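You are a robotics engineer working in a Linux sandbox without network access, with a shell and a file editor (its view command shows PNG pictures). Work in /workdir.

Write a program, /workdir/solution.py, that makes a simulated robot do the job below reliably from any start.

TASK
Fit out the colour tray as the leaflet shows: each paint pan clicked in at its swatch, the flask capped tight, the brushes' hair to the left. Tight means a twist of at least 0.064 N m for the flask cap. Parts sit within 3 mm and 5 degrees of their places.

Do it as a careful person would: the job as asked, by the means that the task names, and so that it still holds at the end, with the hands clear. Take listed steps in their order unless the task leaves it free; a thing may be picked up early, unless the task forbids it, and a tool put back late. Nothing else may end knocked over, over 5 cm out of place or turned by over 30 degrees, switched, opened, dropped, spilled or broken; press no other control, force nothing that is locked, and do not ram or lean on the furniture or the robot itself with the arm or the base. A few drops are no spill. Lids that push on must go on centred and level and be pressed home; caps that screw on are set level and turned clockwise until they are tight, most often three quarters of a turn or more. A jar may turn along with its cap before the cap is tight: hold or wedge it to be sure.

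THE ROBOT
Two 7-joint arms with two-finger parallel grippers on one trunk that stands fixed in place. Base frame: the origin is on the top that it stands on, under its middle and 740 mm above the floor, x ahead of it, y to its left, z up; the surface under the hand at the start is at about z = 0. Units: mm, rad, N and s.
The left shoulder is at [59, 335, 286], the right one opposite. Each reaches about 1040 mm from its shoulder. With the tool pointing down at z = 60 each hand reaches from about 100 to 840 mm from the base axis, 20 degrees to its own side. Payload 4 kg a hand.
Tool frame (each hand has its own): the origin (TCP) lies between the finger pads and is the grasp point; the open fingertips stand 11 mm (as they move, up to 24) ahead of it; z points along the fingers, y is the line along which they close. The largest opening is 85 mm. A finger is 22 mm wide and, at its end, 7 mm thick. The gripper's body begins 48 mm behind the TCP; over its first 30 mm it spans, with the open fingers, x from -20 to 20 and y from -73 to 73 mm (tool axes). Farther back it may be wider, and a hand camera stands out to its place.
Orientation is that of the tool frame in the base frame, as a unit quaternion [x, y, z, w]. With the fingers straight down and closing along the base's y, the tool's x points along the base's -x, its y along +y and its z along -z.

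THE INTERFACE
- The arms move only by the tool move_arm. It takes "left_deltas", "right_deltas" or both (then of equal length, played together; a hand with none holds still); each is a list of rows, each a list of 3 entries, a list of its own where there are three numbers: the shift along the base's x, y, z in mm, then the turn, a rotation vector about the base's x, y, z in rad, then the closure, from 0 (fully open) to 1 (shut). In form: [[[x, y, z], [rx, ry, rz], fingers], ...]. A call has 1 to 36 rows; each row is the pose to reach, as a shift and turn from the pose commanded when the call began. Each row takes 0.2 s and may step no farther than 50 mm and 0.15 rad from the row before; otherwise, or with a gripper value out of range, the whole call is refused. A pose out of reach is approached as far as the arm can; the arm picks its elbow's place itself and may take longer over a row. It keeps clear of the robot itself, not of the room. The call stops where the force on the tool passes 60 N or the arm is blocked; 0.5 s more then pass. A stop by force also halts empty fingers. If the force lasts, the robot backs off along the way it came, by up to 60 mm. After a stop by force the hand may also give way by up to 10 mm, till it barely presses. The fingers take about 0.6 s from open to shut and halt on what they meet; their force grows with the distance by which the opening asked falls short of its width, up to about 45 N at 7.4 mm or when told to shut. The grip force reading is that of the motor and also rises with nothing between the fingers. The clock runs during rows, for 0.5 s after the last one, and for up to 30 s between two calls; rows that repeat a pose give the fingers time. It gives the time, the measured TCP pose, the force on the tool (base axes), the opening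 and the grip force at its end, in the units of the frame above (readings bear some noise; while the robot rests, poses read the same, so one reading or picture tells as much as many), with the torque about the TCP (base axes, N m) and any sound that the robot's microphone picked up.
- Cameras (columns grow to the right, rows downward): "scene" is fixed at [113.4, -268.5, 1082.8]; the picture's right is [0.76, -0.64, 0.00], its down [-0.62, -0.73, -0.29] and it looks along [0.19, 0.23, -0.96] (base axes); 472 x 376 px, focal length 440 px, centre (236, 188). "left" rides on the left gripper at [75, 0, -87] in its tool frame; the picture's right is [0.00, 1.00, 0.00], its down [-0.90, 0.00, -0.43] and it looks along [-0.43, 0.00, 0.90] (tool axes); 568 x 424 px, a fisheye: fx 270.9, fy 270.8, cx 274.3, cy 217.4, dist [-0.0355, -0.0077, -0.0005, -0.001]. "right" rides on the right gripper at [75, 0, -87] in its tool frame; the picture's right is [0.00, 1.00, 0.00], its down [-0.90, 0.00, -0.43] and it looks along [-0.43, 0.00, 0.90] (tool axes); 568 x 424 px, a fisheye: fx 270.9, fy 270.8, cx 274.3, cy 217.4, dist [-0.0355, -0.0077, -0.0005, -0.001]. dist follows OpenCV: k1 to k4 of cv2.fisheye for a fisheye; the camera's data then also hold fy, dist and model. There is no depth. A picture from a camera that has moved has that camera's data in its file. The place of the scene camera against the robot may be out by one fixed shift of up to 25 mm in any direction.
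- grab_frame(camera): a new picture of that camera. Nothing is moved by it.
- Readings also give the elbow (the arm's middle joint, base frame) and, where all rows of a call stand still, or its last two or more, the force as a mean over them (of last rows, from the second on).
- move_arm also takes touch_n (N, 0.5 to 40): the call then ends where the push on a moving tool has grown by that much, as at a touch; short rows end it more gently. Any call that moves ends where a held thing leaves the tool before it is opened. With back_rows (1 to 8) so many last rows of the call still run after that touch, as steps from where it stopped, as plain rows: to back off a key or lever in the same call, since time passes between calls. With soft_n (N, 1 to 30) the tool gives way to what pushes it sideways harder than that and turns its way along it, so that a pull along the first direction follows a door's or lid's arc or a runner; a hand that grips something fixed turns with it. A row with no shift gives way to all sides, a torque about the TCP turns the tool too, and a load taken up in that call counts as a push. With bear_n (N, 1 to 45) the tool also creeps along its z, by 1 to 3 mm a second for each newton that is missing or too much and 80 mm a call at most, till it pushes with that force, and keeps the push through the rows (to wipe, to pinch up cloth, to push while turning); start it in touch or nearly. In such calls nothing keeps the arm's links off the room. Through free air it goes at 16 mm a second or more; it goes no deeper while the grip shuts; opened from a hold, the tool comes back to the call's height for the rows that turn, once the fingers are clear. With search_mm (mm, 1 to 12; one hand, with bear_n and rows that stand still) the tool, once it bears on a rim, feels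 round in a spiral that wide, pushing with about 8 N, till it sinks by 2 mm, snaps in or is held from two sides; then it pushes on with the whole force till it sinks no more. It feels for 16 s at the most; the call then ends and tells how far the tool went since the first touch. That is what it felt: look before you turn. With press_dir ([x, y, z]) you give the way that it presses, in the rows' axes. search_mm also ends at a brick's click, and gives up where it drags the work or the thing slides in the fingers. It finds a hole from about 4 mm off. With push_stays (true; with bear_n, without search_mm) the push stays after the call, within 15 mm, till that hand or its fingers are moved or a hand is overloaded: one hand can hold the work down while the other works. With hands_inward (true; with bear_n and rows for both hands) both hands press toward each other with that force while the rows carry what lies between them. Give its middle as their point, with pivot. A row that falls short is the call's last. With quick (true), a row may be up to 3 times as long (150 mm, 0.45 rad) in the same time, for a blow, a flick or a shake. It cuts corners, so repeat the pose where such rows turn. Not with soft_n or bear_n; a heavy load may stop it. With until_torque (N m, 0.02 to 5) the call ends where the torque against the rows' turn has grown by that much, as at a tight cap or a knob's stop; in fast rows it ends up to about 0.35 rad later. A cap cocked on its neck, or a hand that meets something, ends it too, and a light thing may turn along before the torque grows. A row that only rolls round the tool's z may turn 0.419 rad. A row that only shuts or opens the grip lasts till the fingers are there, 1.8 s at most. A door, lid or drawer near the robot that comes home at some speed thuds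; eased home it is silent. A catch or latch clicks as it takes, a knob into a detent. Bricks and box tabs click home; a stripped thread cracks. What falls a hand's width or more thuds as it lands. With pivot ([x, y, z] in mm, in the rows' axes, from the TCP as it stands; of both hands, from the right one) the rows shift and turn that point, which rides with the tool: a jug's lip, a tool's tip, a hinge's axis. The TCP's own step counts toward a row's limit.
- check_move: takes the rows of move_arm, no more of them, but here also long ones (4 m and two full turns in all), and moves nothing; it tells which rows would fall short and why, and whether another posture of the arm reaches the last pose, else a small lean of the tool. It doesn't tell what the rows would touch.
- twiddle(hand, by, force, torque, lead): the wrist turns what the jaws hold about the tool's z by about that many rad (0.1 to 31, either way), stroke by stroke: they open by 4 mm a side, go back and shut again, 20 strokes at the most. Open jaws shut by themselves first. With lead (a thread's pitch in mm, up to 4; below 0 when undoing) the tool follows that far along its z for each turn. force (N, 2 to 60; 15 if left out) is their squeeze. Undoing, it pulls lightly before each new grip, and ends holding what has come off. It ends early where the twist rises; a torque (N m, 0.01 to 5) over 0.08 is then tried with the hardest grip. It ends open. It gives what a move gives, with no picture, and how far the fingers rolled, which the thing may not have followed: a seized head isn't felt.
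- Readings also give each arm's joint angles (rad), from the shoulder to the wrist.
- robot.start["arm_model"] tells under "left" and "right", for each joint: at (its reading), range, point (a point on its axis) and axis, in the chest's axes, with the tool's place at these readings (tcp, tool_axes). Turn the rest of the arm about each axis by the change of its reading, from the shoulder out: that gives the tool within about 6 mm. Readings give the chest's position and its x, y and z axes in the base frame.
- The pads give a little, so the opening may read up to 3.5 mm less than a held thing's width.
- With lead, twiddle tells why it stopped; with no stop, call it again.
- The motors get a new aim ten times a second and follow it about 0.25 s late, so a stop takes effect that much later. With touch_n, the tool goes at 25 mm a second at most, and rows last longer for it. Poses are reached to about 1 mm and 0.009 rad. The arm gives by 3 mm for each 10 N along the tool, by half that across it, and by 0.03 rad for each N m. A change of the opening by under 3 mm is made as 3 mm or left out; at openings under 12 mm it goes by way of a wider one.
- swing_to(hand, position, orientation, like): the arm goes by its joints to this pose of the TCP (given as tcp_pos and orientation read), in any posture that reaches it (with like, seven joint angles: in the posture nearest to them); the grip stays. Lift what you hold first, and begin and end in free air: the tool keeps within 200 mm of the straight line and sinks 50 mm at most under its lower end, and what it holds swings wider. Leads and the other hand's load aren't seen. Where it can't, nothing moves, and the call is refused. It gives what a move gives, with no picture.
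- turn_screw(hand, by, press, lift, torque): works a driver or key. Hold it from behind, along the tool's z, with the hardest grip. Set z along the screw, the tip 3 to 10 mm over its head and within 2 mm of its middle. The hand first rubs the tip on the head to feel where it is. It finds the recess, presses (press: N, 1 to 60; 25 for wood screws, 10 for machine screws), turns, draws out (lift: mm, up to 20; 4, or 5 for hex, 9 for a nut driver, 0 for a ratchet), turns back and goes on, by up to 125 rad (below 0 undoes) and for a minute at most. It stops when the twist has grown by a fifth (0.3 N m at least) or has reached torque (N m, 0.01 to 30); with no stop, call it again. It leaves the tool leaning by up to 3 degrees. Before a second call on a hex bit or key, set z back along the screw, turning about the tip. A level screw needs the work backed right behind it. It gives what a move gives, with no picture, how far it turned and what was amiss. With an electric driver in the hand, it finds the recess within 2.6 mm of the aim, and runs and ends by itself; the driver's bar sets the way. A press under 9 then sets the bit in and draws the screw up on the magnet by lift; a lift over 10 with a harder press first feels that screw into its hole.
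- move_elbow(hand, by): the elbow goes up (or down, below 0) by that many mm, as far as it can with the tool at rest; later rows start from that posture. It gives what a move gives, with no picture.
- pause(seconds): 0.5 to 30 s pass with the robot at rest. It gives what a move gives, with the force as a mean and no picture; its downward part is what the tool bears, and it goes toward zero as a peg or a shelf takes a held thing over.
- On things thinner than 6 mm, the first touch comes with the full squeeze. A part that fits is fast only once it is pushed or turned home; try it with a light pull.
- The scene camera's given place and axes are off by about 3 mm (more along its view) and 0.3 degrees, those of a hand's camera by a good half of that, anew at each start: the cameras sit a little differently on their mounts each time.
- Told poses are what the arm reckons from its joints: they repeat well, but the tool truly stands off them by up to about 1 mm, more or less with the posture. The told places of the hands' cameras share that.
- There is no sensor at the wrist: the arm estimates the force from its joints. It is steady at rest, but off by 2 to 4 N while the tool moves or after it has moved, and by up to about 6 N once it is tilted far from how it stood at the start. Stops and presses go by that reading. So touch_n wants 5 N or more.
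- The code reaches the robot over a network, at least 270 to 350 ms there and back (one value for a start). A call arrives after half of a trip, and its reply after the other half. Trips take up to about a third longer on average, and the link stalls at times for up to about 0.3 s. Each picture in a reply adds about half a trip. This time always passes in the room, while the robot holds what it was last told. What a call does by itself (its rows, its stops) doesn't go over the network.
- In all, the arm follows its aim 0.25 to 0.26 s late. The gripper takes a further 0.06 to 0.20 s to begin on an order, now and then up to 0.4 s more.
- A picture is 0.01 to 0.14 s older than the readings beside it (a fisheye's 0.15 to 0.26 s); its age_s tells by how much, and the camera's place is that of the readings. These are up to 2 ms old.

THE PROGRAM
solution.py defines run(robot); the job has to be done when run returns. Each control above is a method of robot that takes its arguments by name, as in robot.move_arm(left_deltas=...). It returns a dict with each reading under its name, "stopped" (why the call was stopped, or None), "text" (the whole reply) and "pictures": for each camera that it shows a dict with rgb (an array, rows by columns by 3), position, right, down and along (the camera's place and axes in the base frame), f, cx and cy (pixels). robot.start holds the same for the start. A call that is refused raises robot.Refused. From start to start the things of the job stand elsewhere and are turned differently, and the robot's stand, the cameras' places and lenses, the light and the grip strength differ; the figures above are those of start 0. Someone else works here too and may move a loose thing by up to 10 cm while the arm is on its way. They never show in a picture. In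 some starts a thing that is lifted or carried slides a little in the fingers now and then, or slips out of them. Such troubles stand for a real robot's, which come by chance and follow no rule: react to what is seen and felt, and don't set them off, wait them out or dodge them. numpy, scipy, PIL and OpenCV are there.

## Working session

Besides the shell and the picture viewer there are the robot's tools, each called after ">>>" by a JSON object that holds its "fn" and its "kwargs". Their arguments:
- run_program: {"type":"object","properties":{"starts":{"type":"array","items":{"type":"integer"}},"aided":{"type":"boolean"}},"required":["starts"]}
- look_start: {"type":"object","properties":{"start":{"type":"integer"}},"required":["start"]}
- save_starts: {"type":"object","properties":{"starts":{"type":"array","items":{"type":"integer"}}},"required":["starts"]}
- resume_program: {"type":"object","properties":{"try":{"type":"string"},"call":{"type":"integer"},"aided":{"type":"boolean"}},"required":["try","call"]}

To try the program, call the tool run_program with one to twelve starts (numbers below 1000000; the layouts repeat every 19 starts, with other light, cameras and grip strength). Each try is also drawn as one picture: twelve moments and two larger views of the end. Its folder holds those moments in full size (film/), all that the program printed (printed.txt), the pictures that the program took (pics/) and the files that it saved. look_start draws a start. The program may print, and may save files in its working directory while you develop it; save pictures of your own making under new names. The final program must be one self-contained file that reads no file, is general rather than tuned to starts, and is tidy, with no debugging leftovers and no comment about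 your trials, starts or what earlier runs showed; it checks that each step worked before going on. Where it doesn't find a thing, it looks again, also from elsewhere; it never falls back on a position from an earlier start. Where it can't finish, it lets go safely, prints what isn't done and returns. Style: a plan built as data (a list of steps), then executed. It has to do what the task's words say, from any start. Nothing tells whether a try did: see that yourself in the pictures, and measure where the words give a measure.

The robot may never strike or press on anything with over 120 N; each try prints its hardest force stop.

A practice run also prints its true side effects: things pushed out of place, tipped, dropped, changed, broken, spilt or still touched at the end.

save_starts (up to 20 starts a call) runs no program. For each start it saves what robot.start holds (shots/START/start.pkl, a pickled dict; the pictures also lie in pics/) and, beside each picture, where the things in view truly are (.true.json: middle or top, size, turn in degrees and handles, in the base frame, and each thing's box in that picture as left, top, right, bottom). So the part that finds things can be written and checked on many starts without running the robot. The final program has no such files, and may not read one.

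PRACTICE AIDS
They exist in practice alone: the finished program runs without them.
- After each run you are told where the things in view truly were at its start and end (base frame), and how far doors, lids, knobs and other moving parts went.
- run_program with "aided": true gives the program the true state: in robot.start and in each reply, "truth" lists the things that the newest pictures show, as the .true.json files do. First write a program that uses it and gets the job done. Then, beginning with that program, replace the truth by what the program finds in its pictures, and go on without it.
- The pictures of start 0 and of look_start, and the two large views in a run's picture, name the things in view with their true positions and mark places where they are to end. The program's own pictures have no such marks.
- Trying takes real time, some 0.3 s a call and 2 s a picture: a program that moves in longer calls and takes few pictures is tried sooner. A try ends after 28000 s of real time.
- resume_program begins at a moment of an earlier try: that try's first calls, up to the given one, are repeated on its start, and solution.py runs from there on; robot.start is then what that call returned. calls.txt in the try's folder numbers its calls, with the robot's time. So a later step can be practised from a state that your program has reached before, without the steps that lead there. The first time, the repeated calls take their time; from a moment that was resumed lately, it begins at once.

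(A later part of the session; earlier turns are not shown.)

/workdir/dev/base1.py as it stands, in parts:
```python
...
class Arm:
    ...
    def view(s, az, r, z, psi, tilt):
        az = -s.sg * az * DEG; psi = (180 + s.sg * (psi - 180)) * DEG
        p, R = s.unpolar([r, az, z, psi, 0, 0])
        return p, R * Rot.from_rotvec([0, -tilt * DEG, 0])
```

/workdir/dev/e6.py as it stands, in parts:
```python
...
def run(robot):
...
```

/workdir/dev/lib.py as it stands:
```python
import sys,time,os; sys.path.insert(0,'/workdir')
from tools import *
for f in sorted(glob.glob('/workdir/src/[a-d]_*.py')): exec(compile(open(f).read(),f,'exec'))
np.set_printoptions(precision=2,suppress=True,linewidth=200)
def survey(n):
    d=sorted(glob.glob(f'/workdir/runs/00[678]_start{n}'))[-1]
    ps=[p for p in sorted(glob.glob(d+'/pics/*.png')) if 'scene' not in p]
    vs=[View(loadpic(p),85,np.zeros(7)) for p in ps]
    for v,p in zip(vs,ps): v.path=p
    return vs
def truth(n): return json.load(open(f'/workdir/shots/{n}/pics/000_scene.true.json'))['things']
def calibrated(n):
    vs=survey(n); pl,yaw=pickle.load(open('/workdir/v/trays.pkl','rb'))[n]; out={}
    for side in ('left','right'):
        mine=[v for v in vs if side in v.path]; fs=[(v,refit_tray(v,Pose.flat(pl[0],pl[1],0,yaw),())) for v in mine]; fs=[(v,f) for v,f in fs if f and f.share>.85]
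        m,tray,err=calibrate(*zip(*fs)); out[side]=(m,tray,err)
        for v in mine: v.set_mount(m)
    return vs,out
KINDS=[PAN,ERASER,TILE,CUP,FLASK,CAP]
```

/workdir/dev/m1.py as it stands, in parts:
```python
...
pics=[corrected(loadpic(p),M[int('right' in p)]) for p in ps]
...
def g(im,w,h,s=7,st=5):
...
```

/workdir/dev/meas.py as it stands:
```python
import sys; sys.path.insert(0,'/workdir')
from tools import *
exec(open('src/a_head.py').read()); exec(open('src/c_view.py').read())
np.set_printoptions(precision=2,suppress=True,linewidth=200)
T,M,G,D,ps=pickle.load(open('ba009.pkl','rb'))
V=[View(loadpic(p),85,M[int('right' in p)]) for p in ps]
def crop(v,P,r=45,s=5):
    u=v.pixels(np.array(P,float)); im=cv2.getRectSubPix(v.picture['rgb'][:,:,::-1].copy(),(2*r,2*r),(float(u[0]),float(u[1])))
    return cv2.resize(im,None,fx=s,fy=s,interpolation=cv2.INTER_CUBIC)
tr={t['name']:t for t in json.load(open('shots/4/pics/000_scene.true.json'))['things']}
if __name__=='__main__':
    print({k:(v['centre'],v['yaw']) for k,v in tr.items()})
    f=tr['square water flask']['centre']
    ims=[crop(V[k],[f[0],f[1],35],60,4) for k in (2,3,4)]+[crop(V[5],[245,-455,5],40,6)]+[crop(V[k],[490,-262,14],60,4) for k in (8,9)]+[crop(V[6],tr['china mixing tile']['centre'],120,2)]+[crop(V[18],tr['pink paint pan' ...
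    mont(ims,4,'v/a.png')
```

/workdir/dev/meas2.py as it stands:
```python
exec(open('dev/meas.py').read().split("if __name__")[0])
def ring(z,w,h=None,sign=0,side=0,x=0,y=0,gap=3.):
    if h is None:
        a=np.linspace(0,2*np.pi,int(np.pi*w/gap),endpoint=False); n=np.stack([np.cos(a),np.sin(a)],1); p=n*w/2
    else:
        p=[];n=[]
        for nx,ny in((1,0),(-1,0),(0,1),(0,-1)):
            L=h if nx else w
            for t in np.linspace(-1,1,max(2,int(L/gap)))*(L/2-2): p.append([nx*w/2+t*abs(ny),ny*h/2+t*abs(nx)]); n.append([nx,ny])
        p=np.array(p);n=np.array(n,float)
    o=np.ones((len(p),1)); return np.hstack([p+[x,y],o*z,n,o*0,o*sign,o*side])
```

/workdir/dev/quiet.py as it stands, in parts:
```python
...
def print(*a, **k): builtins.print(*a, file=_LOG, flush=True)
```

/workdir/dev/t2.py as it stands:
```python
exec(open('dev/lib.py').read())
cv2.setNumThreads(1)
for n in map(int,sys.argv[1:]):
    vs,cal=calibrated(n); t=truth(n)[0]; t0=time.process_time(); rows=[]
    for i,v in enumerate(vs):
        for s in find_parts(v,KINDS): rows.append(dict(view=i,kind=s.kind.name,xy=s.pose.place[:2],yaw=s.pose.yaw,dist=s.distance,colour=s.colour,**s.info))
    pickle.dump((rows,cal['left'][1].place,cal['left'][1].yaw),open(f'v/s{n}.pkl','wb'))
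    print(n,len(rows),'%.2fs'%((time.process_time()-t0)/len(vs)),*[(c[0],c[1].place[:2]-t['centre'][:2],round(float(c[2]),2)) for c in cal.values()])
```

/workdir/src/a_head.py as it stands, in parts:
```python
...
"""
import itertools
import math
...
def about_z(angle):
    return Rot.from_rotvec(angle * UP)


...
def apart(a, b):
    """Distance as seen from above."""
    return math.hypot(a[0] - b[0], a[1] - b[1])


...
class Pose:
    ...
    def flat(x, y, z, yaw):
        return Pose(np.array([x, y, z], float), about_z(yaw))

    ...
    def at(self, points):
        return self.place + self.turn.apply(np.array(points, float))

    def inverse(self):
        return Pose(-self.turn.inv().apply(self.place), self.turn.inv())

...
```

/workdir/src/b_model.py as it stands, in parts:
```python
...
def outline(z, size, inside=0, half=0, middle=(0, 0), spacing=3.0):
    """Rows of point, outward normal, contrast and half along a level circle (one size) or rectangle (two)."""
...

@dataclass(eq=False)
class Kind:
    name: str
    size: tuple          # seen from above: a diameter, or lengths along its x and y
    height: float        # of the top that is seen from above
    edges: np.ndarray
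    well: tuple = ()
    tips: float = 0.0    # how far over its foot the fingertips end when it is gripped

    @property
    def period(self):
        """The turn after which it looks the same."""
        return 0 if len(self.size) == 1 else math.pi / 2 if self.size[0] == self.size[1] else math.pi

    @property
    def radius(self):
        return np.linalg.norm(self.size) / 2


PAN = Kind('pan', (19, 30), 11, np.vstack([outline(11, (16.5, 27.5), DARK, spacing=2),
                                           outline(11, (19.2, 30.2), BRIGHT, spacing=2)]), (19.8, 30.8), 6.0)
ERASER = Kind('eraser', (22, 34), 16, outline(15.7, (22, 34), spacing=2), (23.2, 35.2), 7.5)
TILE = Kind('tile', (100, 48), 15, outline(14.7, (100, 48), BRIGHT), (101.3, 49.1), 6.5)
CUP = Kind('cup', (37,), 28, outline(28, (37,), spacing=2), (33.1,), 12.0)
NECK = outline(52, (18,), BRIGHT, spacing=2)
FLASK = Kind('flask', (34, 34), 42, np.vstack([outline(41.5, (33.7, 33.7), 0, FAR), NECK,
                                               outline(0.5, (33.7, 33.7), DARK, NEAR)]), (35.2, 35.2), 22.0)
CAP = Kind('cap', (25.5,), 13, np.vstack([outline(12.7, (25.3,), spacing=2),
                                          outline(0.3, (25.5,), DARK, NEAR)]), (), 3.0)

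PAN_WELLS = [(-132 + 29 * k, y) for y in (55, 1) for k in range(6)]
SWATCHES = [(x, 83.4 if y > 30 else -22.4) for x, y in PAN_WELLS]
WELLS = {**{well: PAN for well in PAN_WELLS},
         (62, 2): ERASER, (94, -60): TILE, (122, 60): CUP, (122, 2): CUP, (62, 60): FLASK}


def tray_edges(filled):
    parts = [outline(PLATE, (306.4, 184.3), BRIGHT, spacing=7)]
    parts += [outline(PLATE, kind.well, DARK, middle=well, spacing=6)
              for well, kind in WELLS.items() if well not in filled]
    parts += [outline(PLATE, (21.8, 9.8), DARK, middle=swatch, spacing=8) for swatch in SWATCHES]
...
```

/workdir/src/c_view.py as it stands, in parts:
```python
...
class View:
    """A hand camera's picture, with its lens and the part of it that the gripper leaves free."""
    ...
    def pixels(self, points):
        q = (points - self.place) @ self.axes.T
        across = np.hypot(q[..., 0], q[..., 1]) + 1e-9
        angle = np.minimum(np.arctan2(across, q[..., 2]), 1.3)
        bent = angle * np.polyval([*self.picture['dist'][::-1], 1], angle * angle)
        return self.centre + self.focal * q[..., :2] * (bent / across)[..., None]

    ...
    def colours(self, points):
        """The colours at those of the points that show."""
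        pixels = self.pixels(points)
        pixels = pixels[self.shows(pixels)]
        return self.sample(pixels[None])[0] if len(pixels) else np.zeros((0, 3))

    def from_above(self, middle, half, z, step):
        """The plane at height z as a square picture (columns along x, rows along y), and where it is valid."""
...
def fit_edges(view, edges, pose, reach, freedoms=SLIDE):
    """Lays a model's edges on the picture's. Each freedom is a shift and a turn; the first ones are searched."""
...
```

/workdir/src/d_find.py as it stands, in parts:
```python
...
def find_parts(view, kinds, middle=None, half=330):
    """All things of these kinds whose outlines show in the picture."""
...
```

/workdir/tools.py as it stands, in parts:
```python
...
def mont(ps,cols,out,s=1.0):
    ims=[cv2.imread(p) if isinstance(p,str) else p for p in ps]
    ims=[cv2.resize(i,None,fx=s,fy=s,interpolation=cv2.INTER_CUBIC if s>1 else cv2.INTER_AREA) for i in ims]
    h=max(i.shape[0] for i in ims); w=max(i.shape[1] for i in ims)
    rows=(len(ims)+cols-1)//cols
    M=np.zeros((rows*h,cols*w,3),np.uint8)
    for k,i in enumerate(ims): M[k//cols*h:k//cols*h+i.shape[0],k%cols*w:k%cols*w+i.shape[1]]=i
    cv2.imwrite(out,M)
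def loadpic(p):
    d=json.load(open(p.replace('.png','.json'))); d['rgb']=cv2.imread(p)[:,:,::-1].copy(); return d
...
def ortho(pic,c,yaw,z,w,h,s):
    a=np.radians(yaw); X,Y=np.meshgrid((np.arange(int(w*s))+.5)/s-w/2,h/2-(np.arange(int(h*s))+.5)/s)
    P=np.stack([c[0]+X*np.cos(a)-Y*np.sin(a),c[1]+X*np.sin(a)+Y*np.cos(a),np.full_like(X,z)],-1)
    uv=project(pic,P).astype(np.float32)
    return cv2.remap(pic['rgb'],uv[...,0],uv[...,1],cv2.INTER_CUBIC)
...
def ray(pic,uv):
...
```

```bash
cd /workdir && kill -- -$(cat /tmp/bash_jobs.1000/71eb07ac478f/pid); cat > dev/t3.py <<'EOF'
exec(open('dev/lib.py').read())
cv2.setNumThreads(1)
import cProfile,pstats
vs=survey(0)
cProfile.run('print(len(find_parts(vs[5],KINDS)))','v/prof'); pstats.Stats('v/prof').sort_stats('cumtime').print_stats(14)
EOF
python3 dev/t3.py | cut -c1-150 | grep -v '^$'; cat > dev/t4.py <<'EOF'
exec(open('dev/lib.py').read())
import collections
names={'pan':'pan','eraser':'eraser','tile':'tile','cup':'cup','flask':'flask'}
pos=collections.defaultdict(list)
for f in sorted(glob.glob('v/s[0-9]*.pkl')):
    n=int(f[3:-4]); rows,pl,yaw=pickle.load(open(f,'rb')); T=truth(n)
    for t in T:
        k=[k for k in names if k in t['name']]
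        if not k: continue
        m=[r for r in rows if r['kind']==k[0] and apart(r['xy'],t['centre'])<6]
        if len(m)<2: print('few',n,t['name'],t['centre'],len(m))
        for r in m: pos[k[0]].append([r['coarse'],r['share'],r['even'],r['free'],apart(r['xy'],t['centre']),r['dist']])
for k,v in pos.items(): print(k,len(v)); print(np.percentile(v,[1,5,25,50,75,95,99],axis=0).T)
EOF
python3 dev/t4.py
```

```text
50
Fri Dec 25 09:20:38 2026    v/prof
         671047 function calls in 9.052 seconds
   Ordered by: cumulative time
   List reduced from 175 to 14 due to restriction <14>
   ncalls  tottime  percall  cumtime  percall filename:lineno(function)
        1    0.000    0.000    9.055    9.055 {built-in method builtins.exec}
        1    0.001    0.001    9.055    9.055 <string>:1(<module>)
        1    0.183    0.183    9.054    9.054 /workdir/src/d_find.py:93(find_parts)
      222    5.556    0.025    5.556    0.025 {filter2D}
      356    0.012    0.000    3.074    0.009 /workdir/src/d_find.py:77(sight)
      356    0.596    0.002    2.933    0.008 /workdir/src/c_view.py:72(fit_edges)
     6281    0.435    0.000    0.732    0.000 /workdir/src/c_view.py:20(pixels)
      712    0.113    0.000    0.300    0.000 /workdir/src/c_view.py:63(robust_step)
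    12285    0.183    0.000    0.183    0.000 {method 'reduce' of 'numpy.ufunc' objects}
few 0 yellow paint pan [392.0, 165.0, 6.0] 1
few 0 pink paint pan [262.0, 128.0, 6.0] 1
few 0 green paint pan [493.0, 203.0, 6.0] 1
few 10 china mixing tile [533.0, -457.0, 8.0] 1
few 10 yellow paint pan [260.0, 41.0, 6.0] 0
few 10 pink paint pan [335.0, 142.0, 6.0] 0
few 10 purple paint pan [520.0, 92.0, 6.0] 0
few 10 blue paint pan [97.0, 16.0, 6.0] 0
few 10 teal paint pan [240.0, 177.0, 6.0] 1
few 10 green paint pan [449.0, 159.0, 6.0] 0
few 12 china mixing tile [132.0, -494.0, 8.0] 1
few 14 china mixing tile [441.0, -450.0, 8.0] 1
few 14 yellow paint pan [402.0, 170.0, 6.0] 1
few 14 orange paint pan [151.0, 225.0, 6.0] 1
few 14 purple paint pan [546.0, 305.0, 6.0] 0
few 14 green paint pan [460.0, 178.0, 6.0] 1
few 15 yellow paint pan [249.0, 206.0, 6.0] 1
few 16 yellow paint pan [504.0, 170.0, 6.0] 0
few 16 pink paint pan [257.0, 294.0, 6.0] 1
few 16 green paint pan [496.0, 228.0, 6.0] 1
few 17 brass dipper cup [515.0, -448.0, 14.0] 1
few 2 yellow paint pan [486.0, 278.0, 6.0] 1
few 2 orange paint pan [66.0, 448.0, 6.0] 0
few 2 pink paint pan [314.0, 396.0, 6.0] 1
few 2 purple paint pan [429.0, 540.0, 6.0] 0
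few 2 teal paint pan [235.0, 455.0, 6.0] 1
few 4 purple paint pan [486.0, 176.0, 6.0] 1
few 4 green paint pan [436.0, 109.0, 6.0] 1
few 5 orange paint pan [-11.0, 280.0, 6.0] 1
few 7 yellow paint pan [397.0, 205.0, 6.0] 1
few 7 orange paint pan [152.0, 218.0, 6.0] 1
few 7 pink paint pan [246.0, 127.0, 6.0] 0
few 7 purple paint pan [494.0, 248.0, 6.0] 1
few 7 blue paint pan [136.0, 120.0, 6.0] 1
few 7 green paint pan [467.0, 192.0, 6.0] 0
flask 47
[[  0.47   0.53   0.72   0.76   0.81   0.89   0.92]
 [  0.64   0.69   0.84   0.91   0.97   1.     1.  ]
 [  0.26   0.28   0.31   0.38   0.42   0.49   0.53]
 [  0.13   0.56   0.69   0.78   0.86   1.     1.  ]
 [  0.18   0.32   0.61   0.86   1.26   2.13   2.34]
 [301.38 304.77 319.41 353.97 385.75 440.69 446.84]]
cup 99
[[  0.57   0.73   0.84   0.91   0.94   0.95   0.96]
 [  0.6    0.62   0.67   0.74   0.81   0.92   1.  ]
 [  0.03   0.05   0.09   0.13   0.19   0.33   0.43]
 [  0.44   0.67   0.77   0.82   1.     1.     1.  ]
 [  0.19   0.44   1.07   1.59   2.3    3.57   4.19]
 [308.95 314.06 345.58 381.92 421.32 465.35 512.11]]
eraser 64
[[  0.59   0.76   0.91   0.92   0.94   0.95   0.95]
 [  0.9    0.94   0.98   1.     1.     1.     1.  ]
 [  0.     0.     0.01   0.01   0.01   0.01   0.02]
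 [  0.66   0.75   0.92   1.     1.     1.     1.  ]
 [  0.06   0.37   0.72   1.02   1.29   1.96   2.35]
 [309.02 313.37 348.04 385.16 426.21 469.06 486.8 ]]
tile 38
[[  0.56   0.78   0.95   0.96   0.97   0.98   0.98]
 [  0.98   0.99   1.     1.     1.     1.     1.  ]
 [  0.05   0.06   0.07   0.09   0.1    0.11   0.13]
 [  0.44   0.45   0.67   0.78   0.89   0.97   1.  ]
 [  0.04   0.25   0.77   1.16   1.68   2.31   2.93]
 [320.16 341.03 356.41 406.57 442.91 505.27 519.62]]
pan 331
[[  0.7    0.77   0.83   0.88   0.91   0.95   0.96]
 [  0.61   0.62   0.68   0.74   0.83   0.95   1.  ]
 [  0.     0.     0.01   0.01   0.02   0.03   0.04]
 [  0.81   0.96   1.     1.     1.     1.     1.  ]
 [  0.1    0.3    0.66   0.99   1.43   2.38   3.12]
 [301.28 305.48 339.14 366.31 397.95 457.98 490.93]]
```

```bash
cd /workdir && python3 - <<'EOF'
s=open('src/d_find.py').read()
s=s[:s.index('@dataclass\nclass Sighting')]
s+='''@dataclass
class Sighting:
    kind: Kind
    pose: Pose
    quality: float
    distance: float
    colour: np.ndarray
    info: dict = None


def patch(size, z, middle=(0, 0)):
    """Points spread over a level rectangle."""
    x, y = np.meshgrid(np.linspace(-0.5, 0.5, 7) * size[0], np.linspace(-0.5, 0.5, 7) * size[-1])
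    return np.stack([x.ravel() + middle[0], y.ravel() + middle[1], np.full(x.size, z)], 1)


def appearance(view, kind, pose):
    top = view.colours(pose.at(patch(np.array(kind.size) * (0.55 if kind.period else 0.6), kind.height)))
    around = view.colours(pose.at(kind.halo))
    if len(top) < 30 or len(around) < 10:
        return None
    colour, table = np.median(top, 0), np.median(around, 0)
    free = np.mean(np.linalg.norm(around - table, axis=1) < 0.25 * np.linalg.norm(table))
    if free < 0.4 or np.ptp(table) > 0.45 * table.max():
        return None
    return dict(colour=colour, table=table, free=free, even=np.linalg.norm(top - colour, axis=1).mean() / (np.linalg.norm(colour) + 20))


def sight(view, kind, pose, reach=(3, 3, 6)):
    """A thing of this kind lying on the table near this pose, or None."""
    freedoms = SLIDE if kind.period else SLIDE[:2]
    fit = fit_edges(view, kind.edges, pose, np.array(reach[:len(freedoms)], float), freedoms)
    info = fit.share > 0.3 and fit.seen > 0.8 and appearance(view, kind, fit.pose)
    if not info:
        return None
    info['share'] = fit.share
    return Sighting(kind, fit.pose, fit.share, np.linalg.norm(view.place - fit.pose.place), info.pop('colour'), info)


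def find_parts(view, kinds, skip):
    """All things of these kinds whose outlines show in the picture, but for those at places to skip."""
    step, level, margin, bins = 1.7, 11, 45, 18
    image, valid, points = view.from_above(view.place + 90 * view.axes[2], 400, level, step)
    gx, gy = (cv2.Sobel(image, cv2.CV_32F, *order) / 8 for order in ((1, 0), (0, 1)))
    xx, yy, xy = (np.einsum('ijk,ijk->ij', a, b) for a, b in ((gx, gx), (gy, gy), (gx, gy)))
    scale = 100 * valid / (xx + yy + 5.0 ** 2)
    edgeness = [np.pad((((xx - yy) * math.cos(a) + 2 * xy * math.sin(a)) * scale).astype(np.int16), margin)
                for a in np.linspace(0, 2 * math.pi, bins, endpoint=False)]
    found, n = [], len(valid)
    for kind in kinds:
        zoom = (view.place[2] - level) / (view.place[2] - kind.height)
        ring = outline(0, kind.size, spacing=kind.radius / 4)
        yaws = np.linspace(0, kind.period, max(1, int(kind.period * kind.radius / 3)), endpoint=False)
        scores = np.zeros((len(yaws), n, n), np.int16)
        for score, yaw in zip(scores, yaws):
            cells = np.rint(about_z(yaw).apply(ring[:, :3]) * min(zoom, 1.3) / step).astype(int) + margin
            ways = np.rint((np.arctan2(ring[:, 4], ring[:, 3]) + yaw) / math.pi * bins).astype(int) % bins
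            for (column, row, _), way in zip(cells, ways):
                score += edgeness[way][row:row + n, column:column + n]
        best = scores.max(0)
        peaks = (best > 55 * len(ring)) & (best >= cv2.dilate(best, np.ones((13, 13))))
        for row, column in np.argwhere(peaks):
            x, y, _ = view.place + (points[row, column] - view.place) / zoom
            pose = Pose.flat(x, y, 0, yaws[scores[:, row, column].argmax()])
            if not skip(pose.place) and appearance(view, kind, pose):
                s = sight(view, kind, pose)
                if s: s.info['coarse'] = best[row, column] / 100 / len(ring)
                found.append(s)
    return list(filter(None, found))


'''
open('src/d_find.py','w').write(s)
s=open('src/b_model.py').read()
s=s.replace('''        return np.linalg.norm(self.size) / 2
''','''        return np.linalg.norm(self.size) / 2

    @functools.cached_property
    def halo(self):
        """Points all round it, a little way off."""
        return outline(self.height, tuple(length + 22 for length in self.size), spacing=5)[:, :3]
''')
open('src/b_model.py','w').write(s)
s=open('src/a_head.py').read().replace('import itertools','import functools\nimport itertools'); open('src/a_head.py','w').write(s)
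s=open('dev/t2.py').read()
s=s.replace("find_parts(v,KINDS)","find_parts(v,KINDS,lambda p:(abs(cal['left'][1].inverse().at(p)[:2])<[160,100]).all() or not(-70<p[0]<620))")
open('dev/t2.py','w').write(s)
EOF
rm v/s[0-9]*.pkl; (python3 dev/t2.py 0 1 2 3 4 5 6 7 8 9 > v/o1.txt &  python3 dev/t2.py 10 11 12 13 14 15 16 17 18 > v/o2.txt; wait); cat v/o1.txt v/o2.txt | sed 's/array//g'; python3 dev/t4.py
```

```text
0 380 0.75s (([ 3.42, -0.72,  2.41, -1.98,  1.46, -0.1 , -0.35]), ([0.4 , 1.73]), 0.22) (([-0.2 ,  1.74, -1.79, -3.98,  0.78, -1.36,  0.03]), ([ 0.54, -0.44]), 0.34)
1 278 0.64s (([ 0.4 ,  0.39, -0.32,  3.84,  1.55,  0.59, -0.59]), ([ 0.67, -0.41]), 0.21) (([ 1.32,  0.88, -1.29,  0.52,  0.79, -0.01,  0.29]), ([ 0.61, -0.9 ]), 0.34)
2 281 0.46s (([-0.48, -0.72,  0.19, -3.95,  2.92, -1.99,  0.47]), ([ 0.72, -0.85]), 0.23) (([ 1.65,  1.09,  0.36,  2.62,  2.67, -0.07,  0.91]), ([-0.27, -0.12]), 0.34)
3 309 0.62s (([ 1.71, -0.46,  0.37,  1.75, -1.77,  4.9 , -1.47]), ([0.78, 1.02]), 0.22) (([ 0.71, -0.38,  0.28, -1.02,  0.57, -1.91,  1.01]), ([0.02, 0.37]), 0.32)
4 319 0.51s (([ 0.08, -0.43,  3.11,  4.36,  1.11, -2.49,  0.27]), ([ 0.21, -0.3 ]), 0.22) (([ 1.13,  3.02,  0.09, -1.08,  1.3 , -1.8 , -0.64]), ([-0.09, -0.61]), 0.21)
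5 407 0.53s (([ 2.42,  1.14,  1.95, -2.99, -2.14,  1.18, -1.47]), ([-0.02,  0.65]), 0.21) (([ 1.38, -1.15,  1.64, -1.64, -0.1 ,  2.05,  1.34]), ([-0.09,  0.55]), 0.2)
6 286 0.45s (([ 0.41,  2.58, -2.33, -4.34, -0.95,  0.17, -1.42]), ([-0.09,  0.77]), 0.18) (([ 0.1 , -1.88,  3.43, -1.2 ,  1.32, -0.56,  1.  ]), ([-1.55,  1.29]), 0.32)
7 311 0.46s (([ 2.69,  2.55, -1.67,  0.48,  0.15, -0.55, -1.54]), ([0.97, 0.8 ]), 0.31) (([-0.06,  2.88, -1.32, -0.75, -1.7 ,  6.08, -0.16]), ([ 1.21, -0.53]), 0.28)
8 334 0.68s (([ 0.9 ,  0.13, -1.53,  1.61, -1.05, -2.  , -1.17]), ([0.03, 0.47]), 0.23) (([ 1.51,  1.85, -1.36,  0.33, -5.42, -1.89,  0.44]), ([0.72, 0.11]), 0.18)
9 294 0.67s (([ 2.36,  0.76,  3.43,  4.41, -0.19,  4.85, -0.55]), ([-0.95,  2.01]), 0.2) (([-3.18,  1.23, -0.14, -3.19, -0.94, -3.18, -0.53]), ([-0.14,  1.41]), 0.2)
10 262 0.65s (([-0.84,  1.39, -0.64, -0.82, -0.67, -5.15, -0.14]), ([-2.03, -0.16]), 0.33) (([ 0.48,  0.7 ,  3.89, -2.17, -4.06,  0.65,  0.86]), ([-0.71,  0.04]), 0.3)
11 355 0.66s (([ 0.59,  1.86, -1.76,  1.79,  1.38, -0.74, -1.04]), ([-0.41, -0.15]), 0.26) (([ 1.54,  0.04, -1.34,  1.2 ,  3.47,  3.09, -0.46]), ([-1.31,  1.  ]), 0.27)
12 404 0.51s (([ 0.41,  0.41,  2.15, -1.7 ,  0.63,  0.59,  0.05]), ([-0.02, -0.63]), 0.25) (([0.78, 1.07, 0.23, 2.64, 2.5 , 3.76, 0.35]), ([ 0.24, -0.08]), 0.27)
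13 303 0.46s (([ 0.21,  1.  ,  0.35,  0.17, -0.47,  3.01, -1.16]), ([0.79, 0.28]), 0.17) (([ 0.38,  1.35,  4.08, -3.44,  2.98,  0.77,  0.75]), ([-0.76, -1.22]), 0.22)
14 336 0.49s (([ 1.85, -0.57,  1.19, -1.67, -1.15,  0.65, -0.82]), ([-0.71,  1.64]), 0.27) (([ 0.83,  1.69, -0.53,  0.01,  2.65,  1.32, -0.37]), ([ 0.01, -0.57]), 0.24)
15 278 0.46s (([ 0.75,  0.71, -1.09, -2.28, -3.8 ,  3.97, -1.28]), ([0.65, 0.71]), 0.19) (([ 1.14,  0.64, -1.11, -2.89, -3.43,  0.63,  0.36]), ([-0.11,  0.38]), 0.29)
16 299 0.48s (([-0.24, -0.07, -2.21, -2.36, -1.55,  3.8 , -0.69]), ([-0.3 , -0.86]), 0.2) (([-0.93,  1.34,  0.52, -3.84,  2.4 , -0.1 ,  0.32]), ([-0.53, -1.38]), 0.23)
17 355 0.71s (([ 1.02,  2.44, -1.51,  0.87, -0.56, -0.4 , -1.76]), ([-0.48,  0.75]), 0.17) (([ 0.38,  0.9 ,  2.48, -4.49,  1.74,  1.43,  0.52]), ([-0.53, -0.05]), 0.18)
18 276 0.66s (([ 0.76,  0.81,  0.2 , -2.26, -0.89,  0.01, -0.23]), ([-0.56,  0.08]), 0.27) (([ 1.71,  2.26, -1.93,  0.87,  2.92,  0.96, -0.27]), ([-0.37, -0.48]), 0.34)
few 10 china mixing tile [533.0, -457.0, 8.0] 0
few 12 china mixing tile [132.0, -494.0, 8.0] 1
few 13 square water flask [94.0, -42.0, 26.0] 1
few 14 china mixing tile [441.0, -450.0, 8.0] 1
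few 17 brass dipper cup [515.0, -448.0, 14.0] 1
few 2 orange paint pan [66.0, 448.0, 6.0] 1
few 2 purple paint pan [429.0, 540.0, 6.0] 1
flask 54
[[  0.56   0.6    0.63   0.67   0.73   0.77   0.82]
 [  0.54   0.57   0.77   0.9    0.97   1.     1.  ]
 [  0.21   0.26   0.32   0.38   0.44   0.5    0.52]
 [  0.51   0.64   0.7    0.8    0.86   1.     1.  ]
 [  0.21   0.34   0.61   0.95   1.39   2.22   2.35]
 [301.41 303.25 322.43 358.52 390.22 445.83 455.45]]
cup 143
[[  0.66   0.7    0.81   0.91   0.93   0.95   0.95]
 [  0.41   0.48   0.66   0.72   0.79   0.88   0.98]
 [  0.07   0.09   0.12   0.15   0.21   0.35   0.43]
 [  0.52   0.67   0.76   0.81   0.99   1.     1.  ]
 [  0.3    0.4    1.33   1.76   2.67   3.85   4.28]
 [304.78 311.41 347.67 389.6  446.09 494.81 521.99]]
eraser 85
[[  0.61   0.73   0.77   0.81   0.85   0.89   0.91]
 [  0.86   0.94   0.98   1.     1.     1.     1.  ]
 [  0.     0.     0.01   0.01   0.01   0.02   0.02]
 [  0.67   0.75   0.88   0.97   1.     1.     1.  ]
 [  0.07   0.29   0.69   1.03   1.29   2.32   2.58]
 [308.15 310.96 351.41 397.62 429.81 503.78 542.2 ]]
tile 53
[[  0.56   0.66   0.76   0.81   0.84   0.9    0.92]
 [  0.93   0.99   1.     1.     1.     1.     1.  ]
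 [  0.05   0.06   0.07   0.09   0.1    0.11   0.13]
 [  0.44   0.55   0.67   0.8    0.9    0.97   1.  ]
 [  0.01   0.2    0.7    1.15   1.69   2.75   3.2 ]
 [323.66 342.71 368.05 424.09 470.99 513.01 526.33]]
pan 633
[[  0.58   0.65   0.74   0.79   0.84   0.9    0.93]
 [  0.42   0.49   0.59   0.68   0.78   0.94   0.99]
 [  0.     0.     0.01   0.01   0.02   0.04   0.05]
 [  0.78   0.94   1.     1.     1.     1.     1.  ]
 [  0.12   0.32   0.71   1.17   1.76   2.89   3.98]
 [301.96 308.66 349.2  385.74 432.66 521.77 556.78]]
```

```bash
cd /workdir && cat > dev/t5.py <<'EOF'
exec(open('dev/lib.py').read())
import collections, colorsys
def feat(r):
    c=r['colour']/r['table']; h,s,v=colorsys.rgb_to_hsv(*c); return [h*360,s,v]
pos=collections.defaultdict(list); unk=[]
for n in range(19):
    rows,pl,yaw=pickle.load(open(f'v/s{n}.pkl','rb')); T=truth(n)
    for r in rows:
        r['n']=n; r['hsv']=feat(r); near=[t for t in T[1:] if apart(r['xy'],t['centre'])<6 and r['kind'] in t['name']]
        r['lab']=near[0]['name'] if near else None
        r['other']=any(apart(r['xy'],t['centre'])<25 for t in T[1:])
        if near: pos[r['lab']].append([*r['hsv'],r['even'],r['coarse'],r['colour'].max(),r['table'].mean()])
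        else: unk.append(r)
for k,v in pos.items():
    v=np.array(v)
    if 'red' in k: v[:,0]=(v[:,0]+180)%360-180
    print('%-20s'%k,len(v),*[np.percentile(v[:,i],[1,10,50,90,99]) for i in (0,1,2,3)])
pickle.dump(unk,open('v/unk.pkl','wb'))
import matplotlib; matplotlib.use('Agg')
EOF
python3 dev/t5.py 2>&1 | cut -c1-220; cat > dev/t6.py <<'EOF'
exec(open('dev/lib.py').read())
unk=pickle.load(open('v/unk.pkl','rb'))
for n in (0,9,18):
  for kind in ('pan','cap','cup','eraser','tile','flask'):
    rs=[r for r in unk if r['n']==n and r['kind']==kind and not r['other'] and r['free']>.6 and r['coarse']>.62]; cl=[]
    for r in sorted(rs,key=lambda r:-r['coarse']):
        for c in cl:
            if apart(c[0]['xy'],r['xy'])<6: c.append(r); break
        else: cl.append([r])
    for c in cl:
        if len(c)>1 and kind in('pan','cap'): print(n,kind,len(c),c[0]['xy'].round(),*['%s %.2f'%(k,np.median([r[k] for r in c])) for k in ('coarse','share','free','even')],np.median([r['hsv'] for r in c],0))
EOF
python3 dev/t6.py
```

```text
red paint pan        102 [0.83 1.35 1.85 2.33 2.77] [0.53 0.58 0.68 0.77 0.79] [1.28 1.44 1.66 1.82 1.91] [0.01 0.01 0.02 0.04 0.05]
pink paint pan       88 [317.86 332.33 338.06 341.49 343.08] [0.14 0.23 0.3  0.34 0.36] [1.21 1.37 1.54 1.69 1.78] [0.   0.   0.01 0.01 0.01]
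yellow paint pan     92 [47.52 48.5  50.11 57.4  62.33] [0.29 0.35 0.46 0.56 0.59] [1.28 1.43 1.62 1.81 1.92] [0.   0.   0.01 0.01 0.02]
green paint pan      80 [ 97.67  99.11  99.95 100.88 102.47] [0.5  0.56 0.61 0.64 0.67] [1.23 1.26 1.31 1.36 1.43] [0.01 0.01 0.02 0.04 0.05]
teal paint pan       88 [175.56 180.34 185.6  186.59 187.27] [0.45 0.51 0.61 0.73 0.78] [1.14 1.31 1.43 1.54 1.61] [0.   0.01 0.01 0.02 0.05]
purple paint pan     71 [268.24 269.03 270.42 271.43 274.06] [0.49 0.53 0.6  0.63 0.68] [1.34 1.43 1.54 1.63 1.73] [0.01 0.01 0.02 0.03 0.05]
china mixing tile    53 [  8.49  27.27 152.86 251.75 335.86] [0.   0.01 0.03 0.09 0.11] [2.07 2.17 2.49 3.02 3.17] [0.05 0.06 0.09 0.11 0.13]
brass dipper cup     143 [35.74 37.22 40.34 43.25 47.33] [0.5  0.59 0.95 0.98 0.99] [0.59 0.77 1.32 2.21 2.85] [0.07 0.09 0.15 0.31 0.43]
square water flask   54 [33.47 35.56 42.41 50.81 62.75] [0.26 0.37 0.55 0.72 0.8 ] [0.42 0.46 0.86 1.5  1.82] [0.21 0.28 0.38 0.48 0.52]
blue paint pan       62 [224.54 227.39 228.81 230.03 230.85] [0.44 0.51 0.59 0.65 0.69] [1.16 1.31 1.47 1.58 1.68] [0.01 0.01 0.01 0.02 0.05]
putty eraser         85 [171.49 207.63 212.05 216.   220.45] [0.04 0.07 0.1  0.13 0.19] [1.5  1.58 1.7  1.91 2.1 ] [0.   0.01 0.01 0.01 0.02]
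orange paint pan     50 [19.36 20.24 22.58 25.96 28.83] [0.33 0.41 0.52 0.61 0.64] [1.22 1.36 1.57 1.76 1.85] [0.   0.   0.01 0.02 0.03]
Traceback (most recent call last):
  File "/workdir/dev/t5.py", line 19, in <module>
    import matplotlib; matplotlib.use('Agg')
    ^^^^^^^^^^^^^^^^^
ModuleNotFoundError: No module named 'matplotlib'
0 pan 5 [313. 158.] coarse 0.92 share 0.56 free 1.00 even 0.00 [41.63  0.27  1.53]
0 pan 6 [320. 256.] coarse 0.77 share 0.56 free 1.00 even 0.02 [18.27  0.54  1.03]
0 pan 8 [459.  89.] coarse 0.67 share 0.48 free 1.00 even 0.07 [225.91   0.11   0.48]
0 pan 3 [147.  62.] coarse 0.71 share 0.52 free 1.00 even 0.01 [216.79   0.11   1.28]
0 cap 6 [357. 319.] coarse 0.88 share 0.87 free 1.00 even 0.11 [40.99  0.62  1.21]
0 cap 6 [298. 319.] coarse 0.91 share 0.80 free 1.00 even 0.11 [40.86  0.61  1.31]
0 cap 3 [ 191. -343.] coarse 0.92 share 0.98 free 0.97 even 0.05 [42.75  0.71  1.5 ]
0 cap 4 [461.  83.] coarse 0.65 share 0.61 free 1.00 even 0.30 [225.04   0.09   0.57]
9 pan 6 [232. 115.] coarse 0.88 share 0.54 free 1.00 even 0.00 [36.13  0.29  1.59]
9 pan 5 [287. 155.] coarse 0.79 share 0.66 free 1.00 even 0.01 [219.91   0.15   0.5 ]
9 pan 5 [281. 103.] coarse 0.83 share 0.60 free 0.94 even 0.01 [17.61  0.52  1.1 ]
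9 pan 4 [167.  48.] coarse 0.70 share 0.54 free 1.00 even 0.01 [216.77   0.12   1.25]
9 cap 5 [ 223. -289.] coarse 0.95 share 0.98 free 1.00 even 0.04 [41.4   0.65  1.81]
9 cap 6 [357. 320.] coarse 0.91 share 0.87 free 1.00 even 0.13 [40.92  0.61  1.21]
9 cap 6 [297. 321.] coarse 0.92 share 0.84 free 1.00 even 0.13 [40.41  0.58  1.3 ]
18 pan 3 [148.  59.] coarse 0.77 share 0.50 free 1.00 even 0.01 [216.79   0.13   1.27]
18 pan 5 [303. 155.] coarse 0.84 share 0.52 free 1.00 even 0.00 [50.5   0.17  1.31]
18 pan 3 [476. 211.] coarse 0.73 share 0.52 free 1.00 even 0.02 [19.07  0.56  1.05]
18 pan 5 [365. 124.] coarse 0.75 share 0.50 free 1.00 even 0.01 [229.51   0.06   0.49]
18 cap 7 [297. 317.] coarse 0.90 share 0.86 free 1.00 even 0.10 [41.9   0.66  1.18]
18 cap 6 [357. 317.] coarse 0.89 share 0.87 free 1.00 even 0.11 [42.66  0.61  1.1 ]
18 cap 3 [ 216. -430.] coarse 0.87 share 0.98 free 1.00 even 0.04 [42.86  0.87  1.37]
```

```bash
cd /workdir && ls runs/011_start0 runs/011_start0/film && python3 -c "
import cv2
im=cv2.imread('runs/011_start0/film.png'); print(im.shape)"
```

```text
runs/011_start0:
calls.txt
film
film.png
log.txt
pics
printed.txt
solution.py

runs/011_start0/film:
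00_0s.png
01_16s.png
02_33s.png
03_57s.png
04_74s.png
05_91s.png
06_113s.png
07_138s.png
08_164s.png
09_229s.png
10_274s.png
11_320s.png
(1000, 1280, 3)
```

View /workdir/runs/011_start0/film.png

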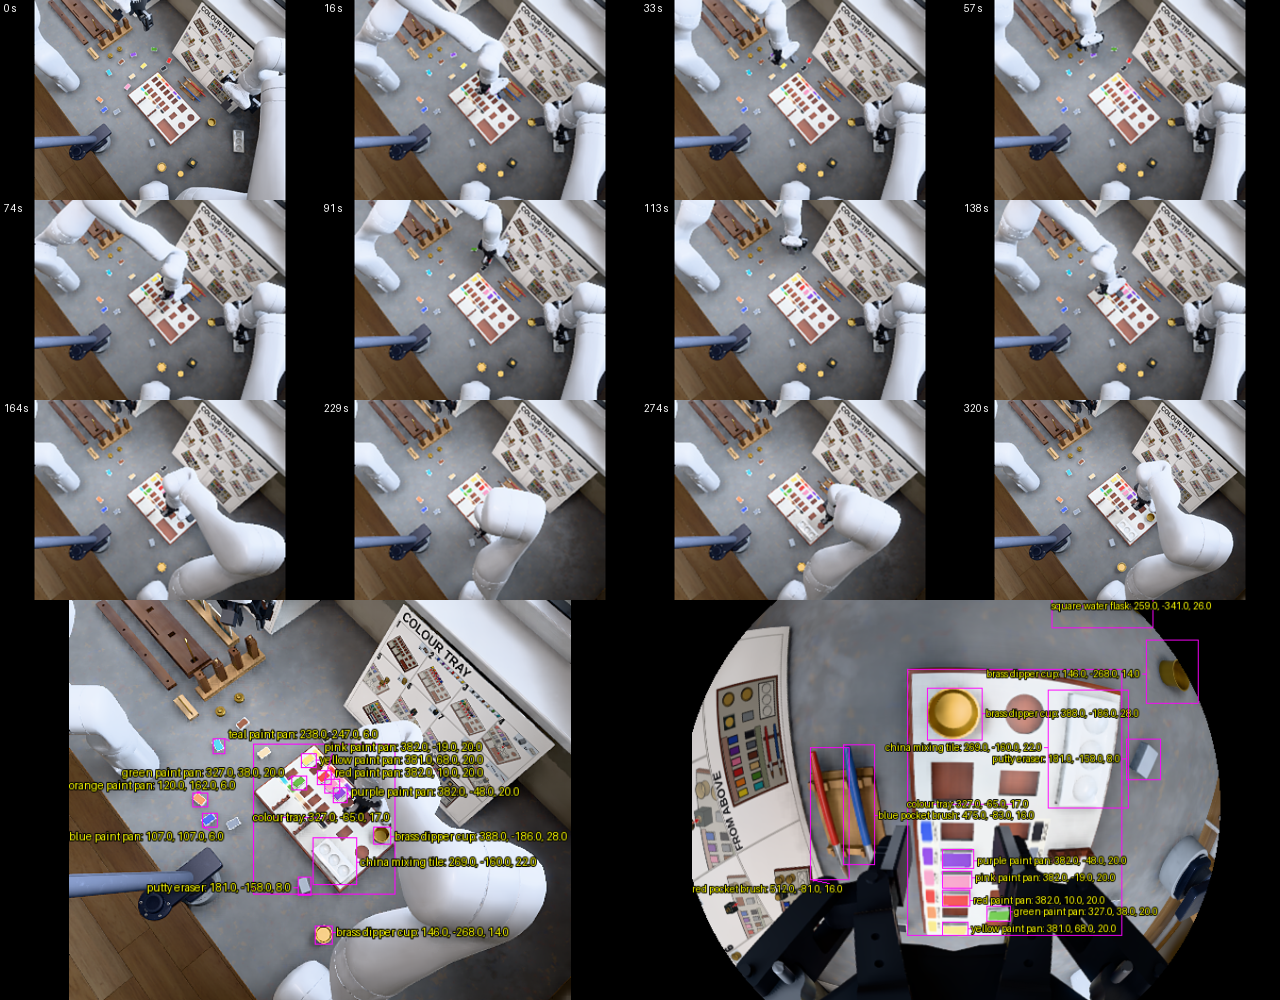

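```bash
cd /workdir && ls runs/003_start18/pics/*.png | tr '\n' ' ' && cat > dev/m5.py <<'EOF'
exec(open('dev/meas2.py').read())
sys.path.insert(0,'dev')
from m1 import g, pics
ims=[g(ortho(pics[k],(500,-130),-90,16.5,170,60,7),170,60) for k in (10,11)]
ps=[p for p in sorted(glob.glob('runs/003_start18/pics/*.png')) if 'scene' not in p]
mont(ims,1,'v/b.png'); mont(ps,5,'v/a.png',.45)
EOF
python3 dev/m5.py
```

```text
runs/003_start18/pics/000_left.png runs/003_start18/pics/000_right.png runs/003_start18/pics/000_scene.png runs/003_start18/pics/003_right.png runs/003_start18/pics/006_right.png runs/003_start18/pics/008_right.png runs/003_start18/pics/010_right.png runs/003_start18/pics/013_right.png runs/003_start18/pics/015_right.png runs/003_start18/pics/017_right.png runs/003_start18/pics/020_right.png runs/003_start18/pics/022_right.png runs/003_start18/pics/024_right.png runs/003_start18/pics/028_right.png runs/003_start18/pics/030_right.png runs/003_start18/pics/033_right.png runs/003_start18/pics/035_right.png runs/003_start18/pics/037_right.png runs/003_start18/pics/040_right.png runs/003_start18/pics/044_right.png runs/003_start18/pics/048_right.png runs/003_start18/pics/050_right.png 
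```

View /workdir/v/b.png

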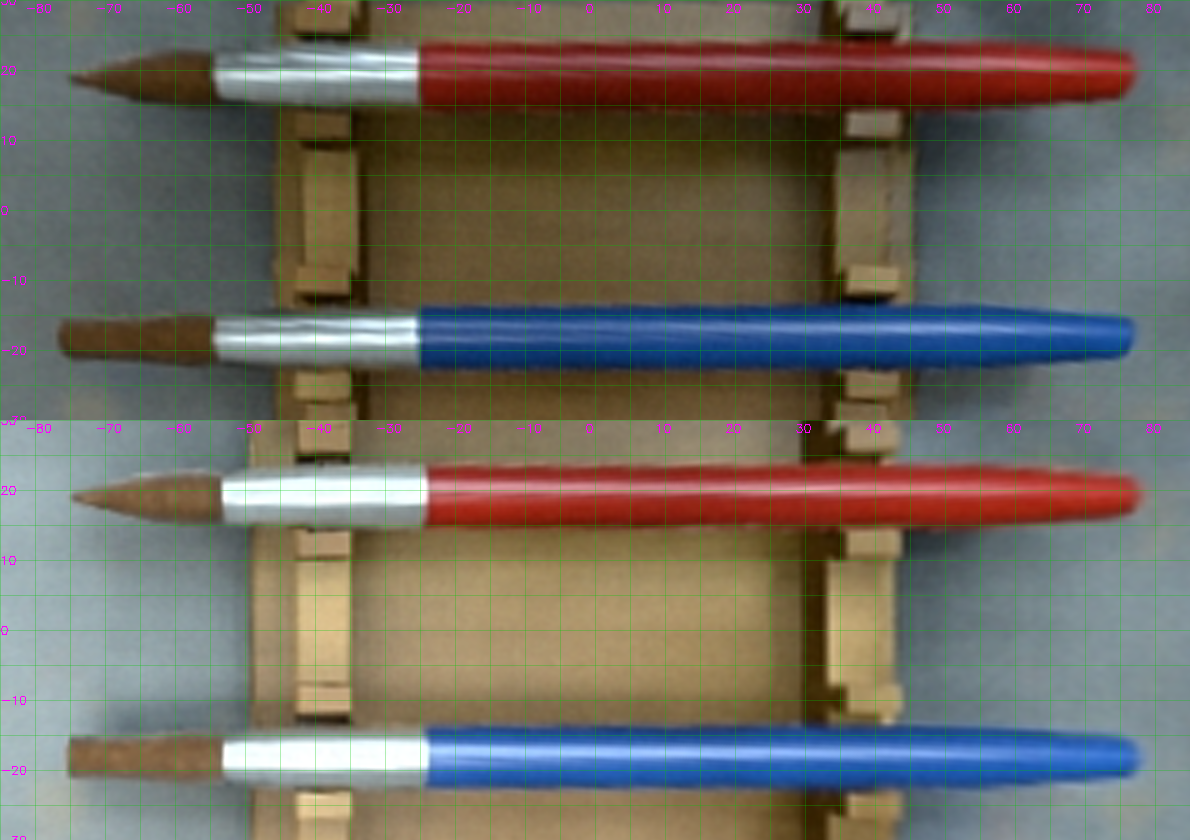

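View /workdir/v/a.png

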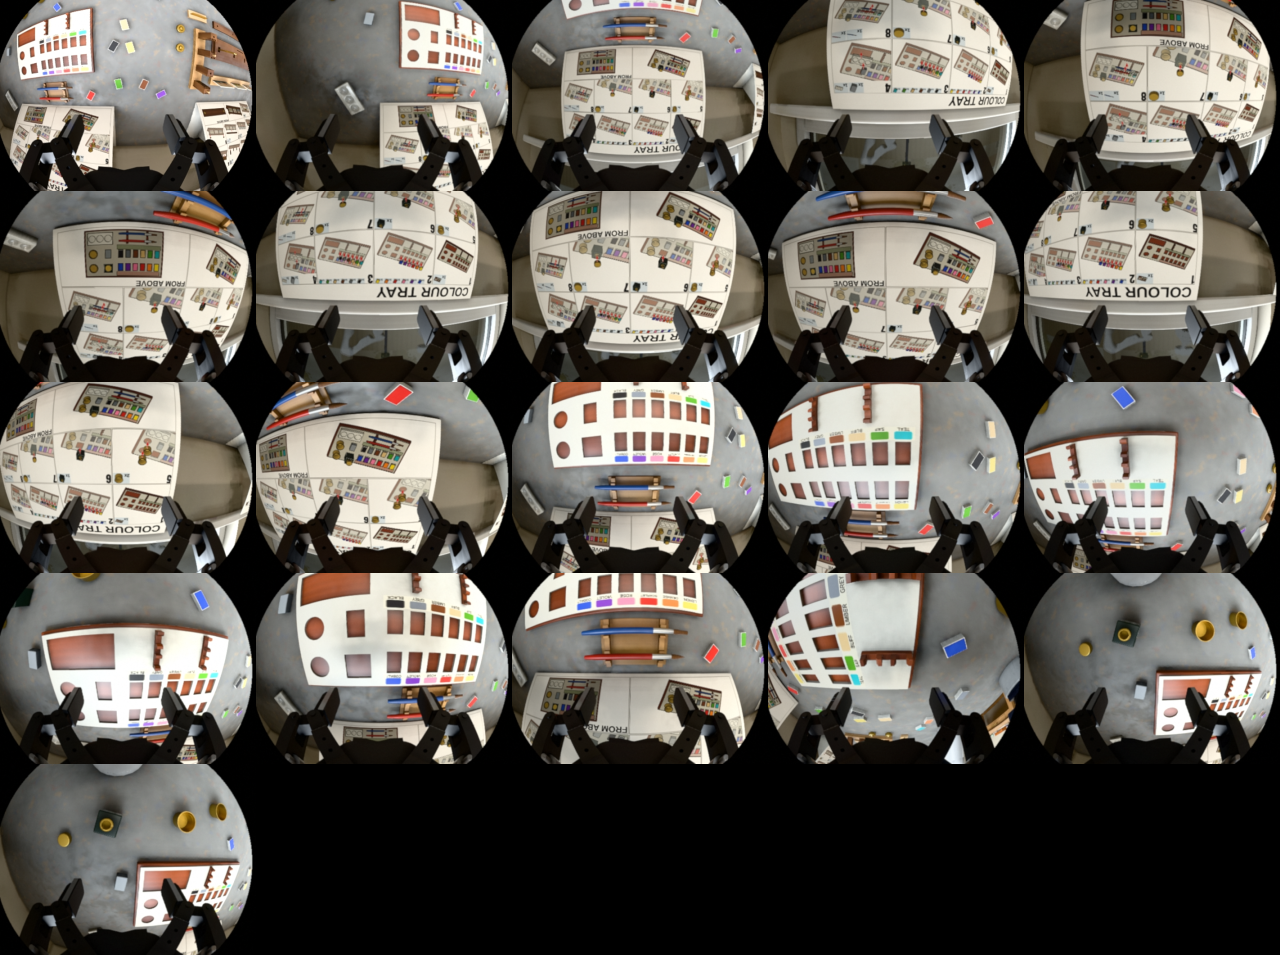

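```bash
cd /workdir && cat > dev/m6.py <<'EOF'
exec(open('dev/lib.py').read())
sys.path.insert(0,'dev')
from m1 import g
p=loadpic('runs/003_start18/pics/010_right.png'); v=View(p,85,np.zeros(7))
# outer corners of the drawn tray in the picture, from the dark frame
im=p['rgb'].astype(int).sum(2); m=(im<330).astype(np.uint8); m[:70]=0; m[215:]=0; m[:,:160]=0; m[:,380:]=0
m=cv2.morphologyEx(m,cv2.MORPH_CLOSE,np.ones((5,5))); c=max(cv2.findContours(m,cv2.RETR_EXTERNAL,cv2.CHAIN_APPROX_NONE)[0],key=cv2.contourArea)[:,0].astype(float)
cs=np.array([c[np.argmax(c@d)] for d in ([1,-1],[-1,-1],[-1,1],[1,1])]); print(cs)
d=ray(p,cs)@v.axes.T; n=d[:,:2]/d[:,2:]
H=cv2.getPerspectiveTransform(np.float32([[-158,-97],[158,-97],[158,97],[-158,97]]),np.float32(n))
s=4;X,Y=np.meshgrid((np.arange(330*s)+.5)/s-165,105-(np.arange(210*s)+.5)/s)
q=np.dstack([X,Y,np.ones_like(X)])@H.T; q/=q[...,2:]
uv=v.pixels(v.place+q@v.axes*100).astype(np.float32)
o=cv2.remap(p['rgb'],uv[...,0],uv[...,1],cv2.INTER_CUBIC)
cv2.imwrite('v/a.png',g(np.clip(o*1.4,0,255).astype(np.uint8),330,210,4,10))
EOF
python3 dev/m6.py
```

```text
[[363.  91.]
 [188.  89.]
 [191. 191.]
 [357. 192.]]
```

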